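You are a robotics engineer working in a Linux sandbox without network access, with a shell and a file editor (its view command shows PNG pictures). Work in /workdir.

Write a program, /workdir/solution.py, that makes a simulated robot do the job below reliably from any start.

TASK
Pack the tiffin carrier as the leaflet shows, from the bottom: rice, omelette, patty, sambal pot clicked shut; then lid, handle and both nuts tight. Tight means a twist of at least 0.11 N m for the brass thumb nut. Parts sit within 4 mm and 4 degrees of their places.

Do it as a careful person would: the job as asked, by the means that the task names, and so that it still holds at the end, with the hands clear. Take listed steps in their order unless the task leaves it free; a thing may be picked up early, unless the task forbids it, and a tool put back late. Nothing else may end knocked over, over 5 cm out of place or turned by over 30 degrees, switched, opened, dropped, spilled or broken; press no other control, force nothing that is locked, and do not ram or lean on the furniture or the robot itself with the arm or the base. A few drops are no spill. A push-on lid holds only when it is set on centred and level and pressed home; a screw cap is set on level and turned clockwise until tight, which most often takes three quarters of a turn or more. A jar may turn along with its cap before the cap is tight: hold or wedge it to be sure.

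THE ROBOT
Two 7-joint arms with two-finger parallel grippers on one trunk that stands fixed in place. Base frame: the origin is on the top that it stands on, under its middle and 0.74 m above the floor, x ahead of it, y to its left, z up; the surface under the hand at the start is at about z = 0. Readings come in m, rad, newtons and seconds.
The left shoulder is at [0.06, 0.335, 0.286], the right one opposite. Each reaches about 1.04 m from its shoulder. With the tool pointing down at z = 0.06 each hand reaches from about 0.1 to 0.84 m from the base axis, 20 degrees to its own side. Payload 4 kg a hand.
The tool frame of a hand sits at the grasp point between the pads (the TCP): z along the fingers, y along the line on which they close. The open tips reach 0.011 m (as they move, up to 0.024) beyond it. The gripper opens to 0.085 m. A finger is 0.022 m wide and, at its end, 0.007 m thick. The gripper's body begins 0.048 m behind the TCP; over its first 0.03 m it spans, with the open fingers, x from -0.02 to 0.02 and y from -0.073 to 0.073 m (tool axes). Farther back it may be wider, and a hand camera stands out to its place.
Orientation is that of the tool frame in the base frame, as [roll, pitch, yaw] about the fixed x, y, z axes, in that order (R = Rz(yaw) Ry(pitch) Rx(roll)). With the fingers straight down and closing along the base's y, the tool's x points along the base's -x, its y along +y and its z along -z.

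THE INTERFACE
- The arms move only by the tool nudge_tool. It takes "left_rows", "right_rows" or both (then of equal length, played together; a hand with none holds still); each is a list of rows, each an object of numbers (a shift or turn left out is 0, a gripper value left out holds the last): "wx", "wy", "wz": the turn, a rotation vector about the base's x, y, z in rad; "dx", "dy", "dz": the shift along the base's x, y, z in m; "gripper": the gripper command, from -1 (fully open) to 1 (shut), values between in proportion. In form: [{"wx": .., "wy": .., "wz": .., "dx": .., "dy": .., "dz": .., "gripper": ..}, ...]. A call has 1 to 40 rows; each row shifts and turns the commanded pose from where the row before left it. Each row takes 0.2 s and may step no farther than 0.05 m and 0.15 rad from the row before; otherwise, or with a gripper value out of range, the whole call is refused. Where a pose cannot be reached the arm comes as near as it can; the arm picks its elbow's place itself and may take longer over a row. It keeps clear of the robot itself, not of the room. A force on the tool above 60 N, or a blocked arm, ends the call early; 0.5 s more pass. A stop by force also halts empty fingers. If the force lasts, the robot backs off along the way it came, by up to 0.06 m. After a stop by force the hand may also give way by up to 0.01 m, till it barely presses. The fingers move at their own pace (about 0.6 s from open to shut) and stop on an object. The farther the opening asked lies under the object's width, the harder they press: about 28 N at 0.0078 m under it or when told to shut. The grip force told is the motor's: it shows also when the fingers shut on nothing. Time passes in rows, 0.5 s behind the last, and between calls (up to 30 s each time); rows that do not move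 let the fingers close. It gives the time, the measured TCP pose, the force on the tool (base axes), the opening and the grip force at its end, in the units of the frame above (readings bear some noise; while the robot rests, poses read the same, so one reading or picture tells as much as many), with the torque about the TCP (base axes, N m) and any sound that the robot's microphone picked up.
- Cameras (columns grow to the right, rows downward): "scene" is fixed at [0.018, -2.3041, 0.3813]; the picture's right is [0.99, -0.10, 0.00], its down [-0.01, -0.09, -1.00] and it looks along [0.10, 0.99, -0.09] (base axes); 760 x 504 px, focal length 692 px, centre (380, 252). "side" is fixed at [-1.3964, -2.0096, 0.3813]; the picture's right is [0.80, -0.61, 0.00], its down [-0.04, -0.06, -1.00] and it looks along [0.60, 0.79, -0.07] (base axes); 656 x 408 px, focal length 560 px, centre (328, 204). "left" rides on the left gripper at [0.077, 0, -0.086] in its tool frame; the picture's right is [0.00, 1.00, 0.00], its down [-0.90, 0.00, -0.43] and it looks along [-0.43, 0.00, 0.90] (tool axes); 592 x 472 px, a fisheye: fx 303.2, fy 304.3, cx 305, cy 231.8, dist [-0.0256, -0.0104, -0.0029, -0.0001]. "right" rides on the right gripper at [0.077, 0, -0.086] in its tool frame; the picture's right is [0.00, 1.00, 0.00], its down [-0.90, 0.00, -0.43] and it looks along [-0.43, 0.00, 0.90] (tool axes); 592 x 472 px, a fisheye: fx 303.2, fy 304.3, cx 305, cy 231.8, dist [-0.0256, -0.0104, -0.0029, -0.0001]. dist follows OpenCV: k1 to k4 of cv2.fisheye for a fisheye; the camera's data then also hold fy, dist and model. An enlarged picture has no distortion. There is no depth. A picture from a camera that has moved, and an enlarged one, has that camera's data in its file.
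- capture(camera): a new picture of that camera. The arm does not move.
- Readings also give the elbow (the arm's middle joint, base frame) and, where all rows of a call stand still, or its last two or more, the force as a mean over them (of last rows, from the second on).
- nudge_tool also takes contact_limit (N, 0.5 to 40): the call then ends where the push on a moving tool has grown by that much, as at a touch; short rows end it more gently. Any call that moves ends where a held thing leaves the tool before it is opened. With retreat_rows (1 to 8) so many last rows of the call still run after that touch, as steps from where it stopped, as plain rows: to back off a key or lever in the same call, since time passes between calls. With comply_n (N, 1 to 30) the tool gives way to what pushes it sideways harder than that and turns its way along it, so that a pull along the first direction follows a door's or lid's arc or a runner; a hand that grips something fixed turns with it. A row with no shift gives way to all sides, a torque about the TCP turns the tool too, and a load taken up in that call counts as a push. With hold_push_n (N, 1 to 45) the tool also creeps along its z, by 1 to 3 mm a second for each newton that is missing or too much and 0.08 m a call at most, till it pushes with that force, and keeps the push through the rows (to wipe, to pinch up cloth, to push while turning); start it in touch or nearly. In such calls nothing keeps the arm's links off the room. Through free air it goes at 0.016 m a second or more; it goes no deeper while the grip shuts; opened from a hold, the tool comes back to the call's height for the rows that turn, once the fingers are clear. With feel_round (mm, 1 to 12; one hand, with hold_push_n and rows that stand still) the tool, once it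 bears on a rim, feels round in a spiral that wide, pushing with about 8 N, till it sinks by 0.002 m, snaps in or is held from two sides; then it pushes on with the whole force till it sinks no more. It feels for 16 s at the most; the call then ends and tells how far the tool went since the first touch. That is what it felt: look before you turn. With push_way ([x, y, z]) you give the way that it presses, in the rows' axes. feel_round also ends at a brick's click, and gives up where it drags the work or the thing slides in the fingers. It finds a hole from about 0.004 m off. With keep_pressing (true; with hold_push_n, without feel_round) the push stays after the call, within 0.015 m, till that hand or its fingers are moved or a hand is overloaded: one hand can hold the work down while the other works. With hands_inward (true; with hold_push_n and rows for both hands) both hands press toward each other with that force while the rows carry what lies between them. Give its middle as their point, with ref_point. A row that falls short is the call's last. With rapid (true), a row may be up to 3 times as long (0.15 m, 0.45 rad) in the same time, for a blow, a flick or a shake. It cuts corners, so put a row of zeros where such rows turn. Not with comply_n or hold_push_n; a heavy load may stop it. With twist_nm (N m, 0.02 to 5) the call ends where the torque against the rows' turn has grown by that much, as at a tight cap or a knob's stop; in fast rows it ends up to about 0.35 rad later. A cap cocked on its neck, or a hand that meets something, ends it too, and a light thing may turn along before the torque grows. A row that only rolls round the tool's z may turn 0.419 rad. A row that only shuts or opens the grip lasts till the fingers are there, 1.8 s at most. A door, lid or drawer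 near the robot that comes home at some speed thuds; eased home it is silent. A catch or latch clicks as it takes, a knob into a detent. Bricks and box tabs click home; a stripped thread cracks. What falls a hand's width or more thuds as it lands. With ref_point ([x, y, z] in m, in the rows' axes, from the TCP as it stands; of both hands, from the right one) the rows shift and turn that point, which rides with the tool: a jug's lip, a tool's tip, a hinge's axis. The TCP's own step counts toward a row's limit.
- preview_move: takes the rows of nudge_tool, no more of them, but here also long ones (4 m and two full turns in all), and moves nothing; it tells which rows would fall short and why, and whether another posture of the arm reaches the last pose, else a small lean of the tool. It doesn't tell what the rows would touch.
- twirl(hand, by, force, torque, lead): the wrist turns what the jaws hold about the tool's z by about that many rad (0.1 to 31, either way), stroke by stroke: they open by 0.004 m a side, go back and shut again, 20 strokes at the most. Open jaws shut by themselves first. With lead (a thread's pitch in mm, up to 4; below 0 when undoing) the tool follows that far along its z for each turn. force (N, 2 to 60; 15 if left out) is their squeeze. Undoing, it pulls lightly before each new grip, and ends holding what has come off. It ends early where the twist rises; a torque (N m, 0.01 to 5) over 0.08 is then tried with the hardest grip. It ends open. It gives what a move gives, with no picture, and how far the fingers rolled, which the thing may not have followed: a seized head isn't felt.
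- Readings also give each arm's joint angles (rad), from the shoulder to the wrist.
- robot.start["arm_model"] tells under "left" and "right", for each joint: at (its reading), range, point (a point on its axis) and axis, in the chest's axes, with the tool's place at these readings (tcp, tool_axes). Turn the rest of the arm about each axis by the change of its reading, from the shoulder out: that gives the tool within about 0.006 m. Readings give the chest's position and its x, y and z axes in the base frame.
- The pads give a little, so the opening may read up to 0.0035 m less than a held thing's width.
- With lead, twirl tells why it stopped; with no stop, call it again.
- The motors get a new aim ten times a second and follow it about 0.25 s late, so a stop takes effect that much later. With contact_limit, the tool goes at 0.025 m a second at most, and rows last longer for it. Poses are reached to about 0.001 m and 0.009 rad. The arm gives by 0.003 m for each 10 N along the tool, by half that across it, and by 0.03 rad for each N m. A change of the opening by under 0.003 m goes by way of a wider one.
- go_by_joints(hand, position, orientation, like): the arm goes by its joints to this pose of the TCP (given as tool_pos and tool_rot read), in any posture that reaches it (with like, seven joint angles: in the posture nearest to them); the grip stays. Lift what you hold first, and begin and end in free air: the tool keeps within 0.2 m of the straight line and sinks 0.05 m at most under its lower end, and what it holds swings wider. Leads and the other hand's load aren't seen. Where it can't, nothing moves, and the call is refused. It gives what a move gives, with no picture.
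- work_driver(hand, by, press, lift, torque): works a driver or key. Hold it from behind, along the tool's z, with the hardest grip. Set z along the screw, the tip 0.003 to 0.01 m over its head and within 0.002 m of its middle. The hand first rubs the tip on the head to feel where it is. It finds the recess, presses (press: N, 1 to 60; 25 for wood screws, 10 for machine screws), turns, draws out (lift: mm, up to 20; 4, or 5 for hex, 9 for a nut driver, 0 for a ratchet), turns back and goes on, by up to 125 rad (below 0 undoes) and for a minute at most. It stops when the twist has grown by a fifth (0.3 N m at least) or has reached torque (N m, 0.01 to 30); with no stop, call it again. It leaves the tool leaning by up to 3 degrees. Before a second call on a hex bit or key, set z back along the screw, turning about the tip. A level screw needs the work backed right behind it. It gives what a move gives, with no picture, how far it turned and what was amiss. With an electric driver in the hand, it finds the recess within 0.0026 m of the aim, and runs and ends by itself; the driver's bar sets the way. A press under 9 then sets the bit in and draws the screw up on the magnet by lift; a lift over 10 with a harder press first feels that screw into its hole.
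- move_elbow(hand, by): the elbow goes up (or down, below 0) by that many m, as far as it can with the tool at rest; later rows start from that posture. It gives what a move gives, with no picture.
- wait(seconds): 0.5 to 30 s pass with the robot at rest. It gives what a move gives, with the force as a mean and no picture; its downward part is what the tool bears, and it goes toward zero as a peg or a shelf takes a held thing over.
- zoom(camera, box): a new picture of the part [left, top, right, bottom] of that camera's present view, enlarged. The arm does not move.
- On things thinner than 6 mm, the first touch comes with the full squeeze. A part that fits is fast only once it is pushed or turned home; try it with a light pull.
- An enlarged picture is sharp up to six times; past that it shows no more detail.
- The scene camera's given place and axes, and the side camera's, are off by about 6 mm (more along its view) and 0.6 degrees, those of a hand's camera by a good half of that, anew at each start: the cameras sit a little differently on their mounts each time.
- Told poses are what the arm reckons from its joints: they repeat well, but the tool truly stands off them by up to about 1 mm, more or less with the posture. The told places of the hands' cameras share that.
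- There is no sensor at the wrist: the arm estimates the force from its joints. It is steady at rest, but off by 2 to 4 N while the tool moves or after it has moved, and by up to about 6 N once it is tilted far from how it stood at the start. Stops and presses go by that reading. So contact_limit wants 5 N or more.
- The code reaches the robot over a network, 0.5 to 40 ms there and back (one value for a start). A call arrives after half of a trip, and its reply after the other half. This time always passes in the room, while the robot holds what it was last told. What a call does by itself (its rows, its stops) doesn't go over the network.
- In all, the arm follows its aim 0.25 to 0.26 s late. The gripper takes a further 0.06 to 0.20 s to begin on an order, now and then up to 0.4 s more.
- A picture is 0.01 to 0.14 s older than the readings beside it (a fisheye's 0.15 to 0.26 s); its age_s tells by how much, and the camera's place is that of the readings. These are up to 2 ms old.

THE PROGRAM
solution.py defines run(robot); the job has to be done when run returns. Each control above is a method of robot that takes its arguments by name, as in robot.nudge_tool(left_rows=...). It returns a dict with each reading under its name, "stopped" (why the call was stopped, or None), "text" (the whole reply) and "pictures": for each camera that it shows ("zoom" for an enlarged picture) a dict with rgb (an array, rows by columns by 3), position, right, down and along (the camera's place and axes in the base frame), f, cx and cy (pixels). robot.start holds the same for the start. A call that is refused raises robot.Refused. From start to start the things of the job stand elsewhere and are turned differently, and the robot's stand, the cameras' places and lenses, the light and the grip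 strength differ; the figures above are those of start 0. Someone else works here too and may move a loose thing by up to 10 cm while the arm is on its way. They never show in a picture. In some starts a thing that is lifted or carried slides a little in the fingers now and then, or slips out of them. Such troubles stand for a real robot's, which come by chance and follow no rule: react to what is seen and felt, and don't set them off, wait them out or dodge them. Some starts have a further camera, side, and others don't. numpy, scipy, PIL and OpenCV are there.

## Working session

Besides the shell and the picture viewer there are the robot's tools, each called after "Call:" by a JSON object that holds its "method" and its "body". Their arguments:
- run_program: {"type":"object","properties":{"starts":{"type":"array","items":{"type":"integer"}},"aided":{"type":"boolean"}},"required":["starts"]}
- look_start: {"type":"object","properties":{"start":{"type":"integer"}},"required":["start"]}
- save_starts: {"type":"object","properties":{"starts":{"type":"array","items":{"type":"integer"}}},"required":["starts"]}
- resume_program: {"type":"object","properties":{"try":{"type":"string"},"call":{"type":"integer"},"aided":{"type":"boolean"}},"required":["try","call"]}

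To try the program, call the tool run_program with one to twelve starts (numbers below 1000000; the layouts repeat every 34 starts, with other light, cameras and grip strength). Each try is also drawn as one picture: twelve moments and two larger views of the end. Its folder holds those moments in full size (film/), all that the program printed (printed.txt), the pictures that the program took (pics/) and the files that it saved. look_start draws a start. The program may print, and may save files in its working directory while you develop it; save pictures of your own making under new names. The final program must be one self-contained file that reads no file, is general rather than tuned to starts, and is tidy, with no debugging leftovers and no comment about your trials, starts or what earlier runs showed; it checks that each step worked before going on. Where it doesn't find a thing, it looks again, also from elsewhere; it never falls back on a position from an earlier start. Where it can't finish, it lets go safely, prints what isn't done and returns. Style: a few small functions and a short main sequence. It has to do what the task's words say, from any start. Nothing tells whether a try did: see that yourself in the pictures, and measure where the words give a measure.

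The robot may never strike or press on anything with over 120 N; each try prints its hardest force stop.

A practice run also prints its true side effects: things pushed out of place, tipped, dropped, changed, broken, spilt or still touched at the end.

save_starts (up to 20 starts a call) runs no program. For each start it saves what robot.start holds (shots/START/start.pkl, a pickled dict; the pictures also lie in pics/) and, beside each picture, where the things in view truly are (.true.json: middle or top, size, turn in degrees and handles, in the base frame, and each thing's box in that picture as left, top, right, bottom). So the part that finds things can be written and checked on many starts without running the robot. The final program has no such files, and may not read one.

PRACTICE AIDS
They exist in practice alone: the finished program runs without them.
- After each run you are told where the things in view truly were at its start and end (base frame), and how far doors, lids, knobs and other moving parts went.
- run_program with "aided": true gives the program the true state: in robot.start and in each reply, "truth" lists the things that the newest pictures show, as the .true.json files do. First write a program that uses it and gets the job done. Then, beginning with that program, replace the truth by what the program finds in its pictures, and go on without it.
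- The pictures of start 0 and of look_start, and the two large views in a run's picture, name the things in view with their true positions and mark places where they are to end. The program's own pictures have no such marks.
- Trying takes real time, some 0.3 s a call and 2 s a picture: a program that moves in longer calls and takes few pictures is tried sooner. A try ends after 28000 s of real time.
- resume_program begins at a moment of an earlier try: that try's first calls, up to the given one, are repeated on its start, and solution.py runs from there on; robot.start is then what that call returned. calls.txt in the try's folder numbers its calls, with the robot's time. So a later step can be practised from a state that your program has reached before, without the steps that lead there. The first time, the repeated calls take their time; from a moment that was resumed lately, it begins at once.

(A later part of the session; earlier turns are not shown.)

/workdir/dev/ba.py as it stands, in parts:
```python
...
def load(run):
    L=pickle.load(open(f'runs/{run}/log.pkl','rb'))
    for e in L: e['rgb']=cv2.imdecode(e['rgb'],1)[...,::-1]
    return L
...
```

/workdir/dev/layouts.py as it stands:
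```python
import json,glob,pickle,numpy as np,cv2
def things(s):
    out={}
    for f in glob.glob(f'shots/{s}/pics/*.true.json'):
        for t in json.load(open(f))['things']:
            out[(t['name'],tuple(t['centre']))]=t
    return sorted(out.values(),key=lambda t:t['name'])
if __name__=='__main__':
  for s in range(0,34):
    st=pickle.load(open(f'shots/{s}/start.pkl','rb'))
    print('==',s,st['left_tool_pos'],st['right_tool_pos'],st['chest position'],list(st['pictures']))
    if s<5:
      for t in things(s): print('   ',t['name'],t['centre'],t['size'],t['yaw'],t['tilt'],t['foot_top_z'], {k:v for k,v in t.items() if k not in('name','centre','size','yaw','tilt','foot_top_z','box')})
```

```bash
cd /workdir; cat dev/geo2.py dev/show.py dev/calls.py dev/slips.py; ls runs/010_start6; tail -n 40 runs/010_start6/out.txt | cut -c1-260
```

```text
import sys,glob,pickle,json; sys.path.insert(0,'dev')
exec(''.join(open(f).read() for f in sorted(glob.glob('src/*.py'))))
np.set_printoptions(precision=2,suppress=True,linewidth=200)
def tpose(t): return pose(np.array(t['centre'])-[0,0,t['size'][2]/2])@turn(z=np.radians(t['yaw']))
def loadviews(run):
    out=[]
    for tag,t,p,cam,tool,w,hand,mount in pickle.load(open(f'runs/{run}/views.pkl','rb')):
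        p=dict(p,rgb=cv2.imdecode(p['rgb'],1)[...,::-1].copy()); v=View(p,cam,tool,hand_boxes(w)[:10] if np.isscalar(w) else w); v.tag,v.t,v.hand,v.mount=tag,t,hand,mount; out.append(v)
    return out
def draw(view,outline,place,im=None,col=(255,0,255),sc=1,r=1):
    if im is None: im=cv2.resize(view.picture['rgb'][...,::-1],None,fx=sc,fy=sc,interpolation=cv2.INTER_CUBIC)
    e=outline(apply(inverse(place),view.eye)/MM); P=apply(place,e[:,:3]*MM); al=e[:,3:6]@place[:3,:3].T
    P=P+e[:,6:]*MM*unit(np.cross(P-view.eye,al)); ok=view.shows(P)
    for (u,v),o in zip((to_pixels(view.picture,view.camera,P)*sc-.5).clip(-9999,9999),ok):
        if o: cv2.circle(im,(int(u*16),int(v*16)),int(16*r),col,-1,cv2.LINE_AA,4)
    return im
def mont(ims,cols,out='dev/a.png',sc=1):
    ims=[cv2.resize(i,None,fx=sc,fy=sc,interpolation=cv2.INTER_AREA) if sc!=1 else i for i in ims]
    H=max(i.shape[0] for i in ims);W=max(i.shape[1] for i in ims); M=np.zeros((-(-len(ims)//cols)*H,cols*W,3),np.uint8)
    for k,im in enumerate(ims): M[k//cols*H:k//cols*H+im.shape[0],k%cols*W:k%cols*W+im.shape[1]]=im
    cv2.imwrite(out,M)
bgr=lambda v:v.picture['rgb'][...,::-1].copy()
from scipy.optimize import least_squares
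def shape_fit(groups,make,p0,sig,reaches=(4,3,2,1.2,.8,.5,.4,.3),wob=.3):
    """groups: list of (views, pose); make(p)->outline.  joint fit of the shape, poses and a small per-view shift"""
    keys=list(p0); x=np.array([p0[k] for k in keys],float); x0=x.copy(); S=np.array([sig.get(k,2) for k in keys])
    poses=[g[1].copy() for g in groups]; eyes={}
    for gi,(vs,_) in enumerate(groups):
        for v in vs: eyes.setdefault((gi,tuple(v.eye.round(4))),len(eyes))
    W=np.zeros((len(eyes),3)); n=len(x)+4*len(groups)+3*len(eyes)
    for reach in reaches:
        J=[];R=[];Wt=[]
        for gi,(vs,_) in enumerate(groups):
            for v in vs:
                ei=eyes[gi,tuple(v.eye.round(4))]; pl=shift(*W[ei]*MM)@poses[gi]; eye=apply(inverse(pl),v.eye)/MM
                def pts(x):
                    e=make(dict(zip(keys,x)))(eye); P=apply(pl,e[:,:3]*MM); return P+e[:,6:]*MM*unit(np.cross(P-v.eye,e[:,3:6]@pl[:3,:3].T))
                P=pts(x); ok=v.shows(P); f=edge_offsets(v,make(dict(zip(keys,x))),pl,reach*MM)
                if not len(f): continue
                j=np.zeros((len(f),n))
                for k in range(len(x)):
                    for d in(1e-4,-1e-4):
                        y=x.copy(); y[k]+=d; Q=pts(y)
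                        if Q.shape==P.shape: j[:,k]=np.sum((Q-P)[ok]*f[:,3:6],1)/d/MM; break
                o=len(x)+4*gi; j[:,o:o+3]=f[:,3:6]; j[:,o+3]=np.cross(f[:,:3]-pl[:3,3],f[:,3:6])[:,2]/.06
                o=len(x)+4*len(groups)+3*ei; j[:,o:o+3]=f[:,3:6]
                J.append(j);R.append(f[:,6]/MM);Wt.append(f[:,7])
        J=np.vstack(J);R=np.concatenate(R);Wt=np.concatenate(Wt); st=np.zeros(n)
        pri=np.r_[S,np.tile([5,5,1e-3,5],len(groups)),np.full(3*len(eyes),wob)]; pv=np.r_[x0-x,np.zeros(4*len(groups)),-W.ravel()]
        for sp in np.array([1,.7,.5,.35,.25])*reach:
            w=Wt/(1+((R-J@st)/sp)**2)**2/reach**2
            st=np.linalg.solve(J.T*w@J+np.diag(pri**-2.),J.T*w@R+pv/pri**2)
        x+=st[:len(x)]
        for gi in range(len(groups)):
            d=st[len(x)+4*gi:][:4]; poses[gi]=shift(*d[:3]*MM)@poses[gi]@turn(z=d[3]/60)
        W+=st[len(x)+4*len(groups):].reshape(-1,3)
    res=R-J@st; print({k:round(float(a),2) for k,a in zip(keys,x)},'inl',np.mean(abs(res)<.2).round(2),'wob',W.std(0))
    for g,p in zip(groups,poses): print('  pose err',difference(p,g[1])[:3]*1e3,np.degrees(difference(p,g[1])[5]).round(2))
    return dict(zip(keys,x)),poses,lambda gi,v:shift(*W[eyes[gi,tuple(v.eye.round(4))]]*MM)@poses[gi]
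def footpose(t):
    p=tpose(t); p[2,3]=t['foot_top_z'][0]; return p
ALL=lambda:[loadviews('006_start8'),loadviews('006_start13')]
def groups_of(runs,tag): return [([v for v in V if v.tag==tag],footpose([v for v in V if v.tag==tag][0].t)) for V in runs if any(v.tag==tag for v in V)]
from layouts import things
def startviews(s):
    st=pickle.load(open(f'shots/{s}/start.pkl','rb')); out=[]
    for h in HANDS:
        p=st['pictures'][h]; out.append(View(p,camera_pose(p),pose(st[h+'_tool_pos'],Rotation.from_euler('xyz',st[h+'_tool_rot']).as_matrix()),hand_boxes(st[h+'_width'])[:10]))
    return out
def truth_of(s):
    T=[t for t in things(s) if 'tilt' in t]; b=[t for t in T if 'board' in t['name']]
    return T,(pose((*b[0]['centre'][:2],0))@turn(z=np.radians(b[0]['yaw']+90)) if b else None)
SURV=[0,2,9,11,15,17,18,21,26,30,33]
def loadspy(run):
    L=pickle.load(open(f'runs/{run}/spy.pkl','rb'))
    for n,k,e in L:
        for p in e.get('pictures',{}).values(): p['rgb']=cv2.imdecode(p['rgb'],1)[...,::-1].copy()
    return L
class Replay:
    Refused=RuntimeError
    def __init__(s,L): s.L=L; s.start=L[0][2]; s.i=0
    def __getattr__(s,name):
        def g(**k):
            s.i+=1; assert s.L[s.i][0]==name,(s.i,name,s.L[s.i][0]); return s.L[s.i][2]
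        return g
NM={'enamel tin':TIN,'enamel lid':LID,'spring onion omelette':OMELETTE,'brass thumb nut':NUT,'potato patty':PATTY,'sambal pot':POT,'rice mound':RICE,'sambal pot lid':POT_LID,'tiffin frame':FRAME,'carrying handle':HANDLE}
def runviews(run,ns=None):
    out={}
    for n,t,p,cam,tool,w,hand,mount in pickle.load(open(f'runs/{run}/views.pkl','rb')):
        if ns is None or n in ns:
            p=dict(p,rgb=cv2.imdecode(p['rgb'],1)[...,::-1].copy()); v=View(p,cam,tool,w); v.n,v.t,v.hand,v.mount=n,t,hand,mount; out[n]=v
    return out
def notes(run): return {n:(g,r,s) for n,g,r,s in pickle.load(open(f'runs/{run}/notes.pkl','rb'))}
exec(open('dev/geo2.py').read())
ims=[]
for spec in sys.argv[2:]:
    run,kind,ns=spec.split(':'); ns=list(map(int,ns.split(','))); V=runviews(run,ns); N=notes(run)
    for n in ns:
        v=V[n]; im=draw(v,globals()[kind].outline,N[n][1],r=1.5) if kind and n in N else bgr(v); cv2.putText(im,f'{run[4:]} {n}'+(' %.2f'%N[n][2] if n in N else ''),(5,22),0,.7,(0,255,255),2); ims.append(im)
mont(ims,int(sys.argv[1]),sc=min(1,1500/int(sys.argv[1])/600))
import sys,pickle,numpy as np
np.set_printoptions(precision=1,suppress=True,linewidth=200)
L=pickle.load(open(f'runs/{sys.argv[1]}/spy.pkl','rb'))
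for spec in sys.argv[2:]:
  a,b=map(int,spec.split('-')); print('--')
  for i in range(a,min(b+1,len(L))):
    n,k,e=L[i]; h=k.get('hand') or ('left' if 'left_rows' in k else 'right' if 'right_rows' in k else None)
    s=f'{i} {n} '
    rows=k.get('left_rows') or k.get('right_rows')
    if rows: s+='%d rows %s %s%s '%(len(rows),np.array([sum(r.get(x,0) for r in rows) for x in('dx','dy','dz')])*1e3,np.degrees([sum(r.get(x,0) for r in rows) for x in('wx','wy','wz')]),' grip %.1f'%((1-rows[0]['gripper'])*42.6) if 'gripper' in rows[0] else '')+str({x:y for x,y in k.items() if 'rows' not in x} or '')
    if n=='go_by_joints': s+=str(np.array(k['position'])*1e3)+' like '+str(np.round(k['like'],2).tolist())
    if h and 't' in e: s+=' -> t%.1f %s %s %s w%.1f g%.1f F%s'%(e['t'],h[0],np.array(e[h+'_tool_pos'])*1e3,np.degrees(e[h+'_tool_rot']),e[h+'_width']*1e3,e[h+'_grip_force'],np.array(e[h+'_wrist_force']))+(' J'+str(np.round(e[h+'_joint angles'],2).tolist()) if n=='go_by_joints' or '-j' in sys.argv[0:1] else '')
    print(s,(e.get('stopped') or '')[:90],e.get('heard',''),e.get('refused',''),[l[:160] for l in e.get('text','').split('\n') if n=='nudge_tool' and not l.startswith(('left_','right_','chest','t:','left joints allow','right joints allow','truth','stopped','heard'))] or '')
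import sys,pickle,glob,re,numpy as np
np.set_printoptions(precision=0,suppress=True)
for r in sorted(sum([glob.glob(f'runs/{a}*') for a in sys.argv[1:]],[])):
  try: T=open(r+'/out.txt').read().split('\n'); L=pickle.load(open(r+'/spy.pkl','rb'))
  except Exception: continue
  kind=None; ts=None; last=-9; n=0; out=[]
  for l in T:
    m=re.match(r'\[(\d+) (\d+)s\]\s+(.*)',l)
    if not m: continue
    i,t,s=int(m[1]),int(m[2]),m[3]
    if s.startswith('PACK'): kind=s[5:]
    if s.startswith('squeeze'): ts=t; n+=1; sq=s[8:]
    if s.startswith('lower'): ts=None
    if ts and ('thud' in s or 'left the tool' in s):
      e=L[i][2]; k=L[i][1]; h=k.get('hand') or ('left' if 'left_rows' in k else 'right')
      out.append(f"   {i} {kind} {sq} after {t-ts}s at {np.array(e[h+'_tool_pos'])*1e3} {L[i][0][:5]} {'thud' if 'thud' in s else ''} {'left' if 'left the' in s else ''}"); ts=None
  print(r[5:],'grips',n,'slips',len(out)); print(*out,sep='\n') if out else 0
calls.txt
film
film.png
notes.pkl
out.txt
pics
printed.txt
solution.py
spy.pkl
views.pkl
[635 990s]   twirl z 249.9 lean 0.5 T [-0.14, 0.14, 0.11] ['fingers rolled: 6.283', 'strokes: 4']
[637 1023s]   twirl z 249.2 lean 0.5 T [0.06, 0.1, 0.07] ['fingers rolled: 6.283', 'strokes: 4']
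[639 1056s]   twirl z 247.7 lean 0.9 T [0.03, -0.01, 0.06] ['fingers rolled: 6.283', 'strokes: 4']
[641 1081s]   twirl z 246.1 lean 0.3 T [0.11, 0.17, 0.08] ['fingers rolled: 6.283', 'strokes: 3']
[644 1112s]   twirl z 245.1 lean 0.2 T [-0.02, -0.01, 0.1] ['fingers rolled: 6.283', 'strokes: 3']
[647 1152s]   ! twirl  the twist at the wrist rose to the torque asked for
[647 1152s]   twirl z 244.5 lean 0.6 T [-0.06, -0.07, 0.2] ['fingers rolled: 5.62', 'strokes: 4', 'stopped: the twist at the wrist rose to the torque asked for']
[650 1154s]   locate nut 0.69 at [292.21  92.01 216.68] tilt 0.8 | err [0.11 0.02] foot 217 tilt 0 moved 3.4
[650 1154s] PACK nut
[650 1154s]  plan nut right lean 0 
[657 1173s]   locate nut 0.77 at [ 449.66 -472.38    0.4 ] tilt 0.7 | err [-0.25 -0.35] foot 0 tilt 0 moved 1.4
[661 1180s]   squeeze w 25.5 g 34.2
[663 1182s]   ! nudge_tool  stopped in row 1 (right hand): the held thing left the tool; the commanded pose is now the measured one
trouble: stopped in row 1 (right hand): the held thing left the tool; the commanded pose is now the measured one
[679 1210s] survey 1 board [339.45  12.39  -0.22] frame [308.18  24.5  103.52]
[679 1210s] PACK nut
[679 1210s]  plan nut right lean 0 
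[685 1223s]   locate nut 0.71 at [ 445.49 -479.06   10.57] tilt 89.9 | err [-1.    0.33] foot -5 tilt 90 moved 8.5
[685 1223s]  plan nut right lean 21 relay
[691 1235s]   locate nut 0.75 at [ 447.11 -477.46   10.73] tilt 89.8 | err [0.76 1.89] foot -5 tilt 90 moved 2.3
[696 1243s]   squeeze w 26.0 g 33.9
[702 1263s]   lower -4.3 F [0.2, -0.8, 4.5] off [ 0.08 -0.  ] 
[704 1266s]  plan nut right lean 0 
[710 1281s]   locate nut 0.71 at [ 444.55 -154.67    7.87] tilt 0.9 | err [ 0.67 -0.71] foot 8 tilt 0 moved 5.1
[713 1287s]   squeeze w 25.5 g 33.5
[720 1296s]   rod 0.66 [-1.23  2.44  0.03] err [ 0.33 -0.29  0.22]
[723 1300s]   hold 0.78 [ 0.59 -0.14  0.08 -0.1   0.34  0.11] at [320.92 -39.25 255.4 ] tilt 0.5 | err [-0.15 -0.28] foot 256 tilt 1 g 33.7
[727 1304s]   hold 0.75 [ 0.05  0.   -0.03  0.1  -0.01 -0.4 ] at [321.21 -36.71 234.37] tilt 0.5 | err [ 0.15 -0.67] foot 235 tilt 1 g 34.3
[728 1306s]   lower -1.0 F [0.3, 0.2, 1.6] off [-0.25 -0.03] stop
[732 1309s]   locate nut 0.70 at [321.26 -36.86 222.96] tilt 1.5 | err [ 0.23 -0.65] foot 223 tilt 0 moved 0.4
[732 1309s]  seated [-66.24   0.02 214.77   1.6    0.18 129.7 ]
[735 1311s]   locate nut 0.72 at [321.46 -36.51 223.32] tilt 1.0 | err [ 0.44 -0.37] foot 223 tilt 0 moved 0.4
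[740 1349s]   twirl z 250.8 lean 0.5 T [0.09, -0.21, -0.17] ['fingers rolled: 6.283', 'strokes: 4']
[742 1381s]   twirl z 250.4 lean 0.6 T [-0.21, -0.02, -0.15] ['fingers rolled: 6.283', 'strokes: 4']
[744 1415s]   twirl z 249.0 lean 0.5 T [-0.21, -0.04, -0.19] ['fingers rolled: 6.283', 'strokes: 4']
[746 1448s]   twirl z 247.9 lean 0.8 T [0.06, -0.16, -0.22] ['fingers rolled: 6.283', 'strokes: 4']
[748 1481s]   twirl z 246.1 lean 0.4 T [-0.1, -0.13, -0.27] ['fingers rolled: 6.283', 'strokes: 4']
[750 1512s]   ! twirl  the twist at the wrist rose to the torque asked for
[750 1512s]   twirl z 245.1 lean 0.3 T [-0.02, -0.22, -0.22] ['fingers rolled: 5.445', 'strokes: 4', 'stopped: the twist at the wrist rose to the torque asked for']
[753 1514s]   locate nut 0.68 at [322.03 -37.05 217.7 ] tilt 1.8 | err [ 0.78 -0.08] foot 217 tilt 0 moved 0.8
```

```bash
cd /workdir; python - <<'E'
import pickle,numpy as np
np.set_printoptions(precision=2,suppress=True,linewidth=200)
for r in ('010_start6','010_start21','010_start1','010_start30'):
    L=pickle.load(open(f'runs/{r}/spy.pkl','rb')); print(r)
    for i,(n,k,e) in enumerate(L):
        if n=='twirl' and 't' in e:
            h=k['hand']; p=L[i-1][2] if h+'_joint angles' in L[i-1][2] else L[i-2][2]
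            print(i,h,'j7 %.2f -> %.2f'%(p[h+'_joint angles'][6],e[h+'_joint angles'][6]),'dt %.0f'%(e['t']-p['t']),'d',(np.array(e[h+'_tool_pos'])-p[h+'_tool_pos'])*1e3,'w %.1f'%(e[h+'_width']*1e3),e.get('fingers rolled'),e.get('strokes'),(e['stopped'] or '')[:80])
print(pickle.load(open('shots/0/start.pkl','rb'))['arm_model']['left']['range'])
E
```

```text
010_start6
635 left j7 0.02 -> 0.01 dt 32 d [-0.7  0.8 -1.2] w 38.7 6.283 4 
637 left j7 -0.01 -> -0.04 dt 32 d [-0.5  1.4 -1. ] w 38.1 6.283 4 
639 left j7 -0.04 -> -0.03 dt 32 d [-0.1  1.3 -1.2] w 38.1 6.283 4 
641 left j7 -0.05 -> 2.52 dt 24 d [-0.1  2.7 -1.3] w 38.1 6.283 3 
644 left j7 -0.13 -> 2.53 dt 23 d [-0.6  3.  -1.5] w 38.1 6.283 3 
647 left j7 -0.14 -> 1.73 dt 30 d [ 0.5  3.7 -1. ] w 37.6 5.62 4 the twist at the wrist rose to the torque asked for
740 right j7 0.08 -> 0.03 dt 32 d [ 0.   0.3 -1.1] w 38.5 6.283 4 
742 right j7 0.02 -> -0.01 dt 31 d [-0.1  0.1 -0.4] w 39.2 6.283 4 
744 right j7 0.01 -> -0.02 dt 33 d [ 0.  -0.3 -1.3] w 38.1 6.283 4 
746 right j7 -0.02 -> -0.03 dt 32 d [-0.1  0.1 -1. ] w 38.1 6.283 4 
748 right j7 -0.02 -> -0.02 dt 32 d [-0.2 -0.5 -1.8] w 38.1 6.283 4 
750 right j7 -0.02 -> -1.78 dt 30 d [ 0.4  0.5 -1. ] w 37.6 5.445 4 the twist at the wrist rose to the torque asked for
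010_start21
612 right j7 0.61 -> -2.40 dt 23 d [-0.4  0.8 -0.9] w 38.0 6.283 3 
616 right j7 -3.06 -> -0.58 dt 42 d [ 0.1 -1.6 -1. ] w 38.9 6.283 4 
619 right j7 0.63 -> -2.41 dt 23 d [ 0.1  0.8 -1.2] w 38.0 6.283 3 
621 right j7 0.52 -> -2.48 dt 23 d [-0.1 -0.5 -1.3] w 38.0 6.283 3 
624 right j7 0.43 -> -2.49 dt 23 d [-0.3  1.  -0.9] w 38.0 6.283 3 
627 right j7 0.41 -> -1.32 dt 30 d [-0.8  0.4 -0.3] w 37.5 5.672 4 the twist at the wrist rose to the torque asked for
673 right j7 -0.02 -> -0.05 dt 32 d [ 0.1  0.6 -0.2] w 38.0 6.283 4 
675 right j7 -0.05 -> -0.06 dt 32 d [-0.5  0.2 -1. ] w 38.0 6.283 4 
676 right j7 -0.06 -> -0.09 dt 32 d [-0.1  0.1 -0.8] w 38.0 6.283 4 
678 right j7 -0.07 -> -0.09 dt 32 d [ 0.1  0.1 -0.7] w 38.0 6.283 4 
680 right j7 -0.08 -> -0.09 dt 32 d [-0.3 -0.1 -1.2] w 38.0 6.283 4 
682 right j7 -0.08 -> 0.08 dt 39 d [-0.1 -0.2 -1.2] w 38.0 5.812 5 the twist at the wrist rose to the torque asked for
010_start1
564 left j7 0.72 -> 0.69 dt 32 d [-0.5 -0.5 -0.6] w 38.1 6.283 4 
566 left j7 0.72 -> 0.72 dt 32 d [ 0.   0.6 -1. ] w 38.1 6.283 4 
569 left j7 0.71 -> 0.70 dt 32 d [-1.3  0.6 -1.2] w 38.1 6.283 4 
571 left j7 0.70 -> 0.71 dt 32 d [-0.9  0.4 -0.9] w 38.1 6.283 4 
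574 left j7 0.71 -> 0.71 dt 32 d [-0.5 -0.1 -1.6] w 38.1 6.283 4 
578 left j7 0.70 -> -0.44 dt 40 d [-0.7  0.2 -0.5] w 37.4 5.725 5 the twist at the wrist rose to the torque asked for
625 right j7 0.39 -> -2.53 dt 23 d [-0.1 -0.2 -0.7] w 38.8 6.283 3 
628 right j7 0.28 -> -2.54 dt 23 d [ 0.3  0.3 -1.3] w 38.1 6.283 3 
632 right j7 -3.06 -> -0.11 dt 10 d [-43.2   3.7  -2.6] w 5.9 0.0 0 the force on the tool passed its limit at 60 N (the readings are from after the 
010_start30
685 left j7 -0.08 -> 2.54 dt 23 d [ 0.9 -0.2 -0.6] w 38.1 6.283 3 
689 left j7 3.06 -> 0.61 dt 42 d [ 2.2  1.4 -1.4] w 38.7 6.283 4 
693 left j7 -0.34 -> 2.46 dt 23 d [-1.1  2.6 -1.4] w 38.4 6.283 3 
697 left j7 3.06 -> 0.61 dt 41 d [ 5.2  3.6 -1. ] w 38.1 6.283 4 
701 left j7 -0.34 -> 2.47 dt 23 d [ 1.   6.3 -1. ] w 38.1 6.283 3 
704 left j7 -0.23 -> 1.52 dt 30 d [ 6.1  9.5 -0.3] w 37.6 5.655 4 the twist at the wrist rose to the torque asked for
804 left j7 -0.03 -> 2.74 dt 23 d [-0.1  0.5 -1.6] w 38.7 6.283 3 
808 left j7 3.06 -> 0.35 dt 46 d [-1.1 -2.9 -5.1] w 38.1 6.283 4 
812 left j7 -0.28 -> 2.65 dt 23 d [-4.4 -1.1 -1. ] w 38.4 6.283 3 
816 left j7 3.06 -> 0.82 dt 26 d [-8.   7.1  2.6] w 5.6 0.367 1 the grip shut on nothing
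[[-3.05433, 3.05433], [-2.19911, 2.19911], [-3.05433, 3.05433], [0.03491, 2.53073], [-3.05433, 3.05433], [-2.04204, 2.04204], [-3.05433, 3.05433]]
```

```bash
cd /workdir; python dev/slips.py 009 010; for r in runs/010_*; do echo $r $(grep -c ' seated ' $r/out.txt); grep '^trouble' $r/out.txt | cut -c1-110 | sort | uniq -c; done
```

```text
009_start0 grips 9 slips 0
009_start13 grips 12 slips 3
   36 tin w 3.6 g 31.3 after 2s at [188. 277. 103.] nudge  left
   210 omelette w 54.4 g 4.6 after 7s at [468. 252. 330.] go_by thud left
   392 tin w 3.6 g 31.1 after 4s at [ 465. -199.  328.] nudge thud left
009_start17 grips 11 slips 1
   368 tin w 3.7 g 20.7 after 2s at [ 471. -366.  104.] nudge  left
009_start2 grips 13 slips 0
009_start8 grips 8 slips 0
009_start9 grips 4 slips 2
   82 rice w 52.4 g 3.4 after 6s at [284. 402. 342.] go_by thud left
   129 rice w 55.3 g 3.2 after 2s at [564. 315.  76.] nudge  left
010_start1 grips 15 slips 0
010_start10 grips 6 slips 4
   86 rice w 53.0 g 3.9 after 1s at [168. 262.  42.] nudge  left
   131 rice w 53.0 g 3.2 after 1s at [168. 262.  44.] nudge  left
   175 rice w 53.0 g 2.9 after 1s at [172. 262.  47.] nudge  left
   216 rice w 52.6 g 3.1 after 1s at [168. 262.  41.] nudge  left
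010_start21 grips 17 slips 0
010_start3 grips 9 slips 0
010_start30 grips 20 slips 1
   597 nut w 25.6 g 21.1 after 4s at [ 475. -590.  285.] nudge thud left
010_start31 grips 2 slips 1
   177 rice w 53.1 g 3.8 after 213s at [369. 563. 387.] go_by thud left
010_start33 grips 1 slips 0
010_start4 grips 4 slips 2
   112 rice w 55.2 g 2.9 after 11s at [202. 152. 281.] nudge thud 
   175 rice w 55.2 g 3.0 after 24s at [247.  38. 163.] nudge thud left
010_start5 grips 2 slips 1
   88 rice w 52.5 g 3.6 after 9s at [341.  15. 330.] go_by thud left
010_start6 grips 20 slips 3
   302 patty w 50.4 g 2.6 after 23s at [309.  26. 184.] nudge  left
   577 nut w 24.9 g 33.3 after 3s at [ 229. -319.  211.] nudge thud 
   663 nut w 25.5 g 34.2 after 2s at [ 451. -473.   78.] nudge  left
010_start7 grips 11 slips 0
010_start9 grips 19 slips 5
   151 tin w 3.6 g 21.3 after 2s at [465. 223. 103.] nudge  left
   264 omelette w 54.7 g 2.7 after 4s at [392. 339. 288.] nudge  left
   650 handle w 24.0 g 25.0 after 50s at [298. 544.  78.] nudge thud 
   747 handle w 24.0 g 24.8 after 67s at [336. 503.  83.] nudge thud 
   757 handle w 24.0 g 24.8 after 8s at [486. 335. 330.] go_by thud left
runs/010_start1 13
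      1 trouble: the nut is not where it was
      1 trouble: the patty is not where it was
runs/010_start10 1
      2 trouble: stopped in row 3 (left hand): the held thing left the tool; the commanded pose is now the measured on
      2 trouble: stopped in row 4 (left hand): the held thing left the tool; the commanded pose is now the measured on
      1 trouble: the rice is not where it was
runs/010_start21 13
      1 trouble: the tin has caught on a rod
runs/010_start3 8
      5 trouble: the left arm fell short
runs/010_start30 13
      1 trouble: stopped in row 7 (right hand): the held thing left the tool; the commanded pose is now the measured o
      1 trouble: the nut does not come to its seat
      1 trouble: the nut is not where it was
      1 trouble: the tin is not where it was
runs/010_start31 1
      1 trouble: stopped (left hand): the held thing left the tool; the commanded pose is now the measured one
      1 trouble: the left arm fell short
      3 trouble: the rice is not where it was
runs/010_start33 1
      5 trouble: the right arm fell short
runs/010_start4 1
      1 trouble: stopped in row 16 (right hand): the held thing left the tool; the commanded pose is now the measured 
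      1 trouble: the rice does not show between the fingers
      3 trouble: the rice is not where it was
runs/010_start5 1
      1 trouble: stopped (left hand): the held thing left the tool; the commanded pose is now the measured one
      4 trouble: the rice is not where it was
runs/010_start6 13
      1 trouble: stopped in row 1 (left hand): the held thing left the tool; the commanded pose is now the measured on
      1 trouble: stopped in row 1 (right hand): the held thing left the tool; the commanded pose is now the measured o
      1 trouble: stopped in row 14 (right hand): the held thing left the tool; the commanded pose is now the measured 
runs/010_start7 10
      5 trouble: the handle is not where it was
runs/010_start9 10
      1 trouble: stopped (left hand): the held thing left the tool; the commanded pose is now the measured one
      1 trouble: stopped in row 1 (left hand): the held thing left the tool; the commanded pose is now the measured on
      1 trouble: stopped in row 7 (left hand): the held thing left the tool; the commanded pose is now the measured on
      1 trouble: the carrier is not where it was
      1 trouble: the handle does not show between the fingers
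      2 trouble: the handle is not where it was
      1 trouble: the omelette is not where it was
```

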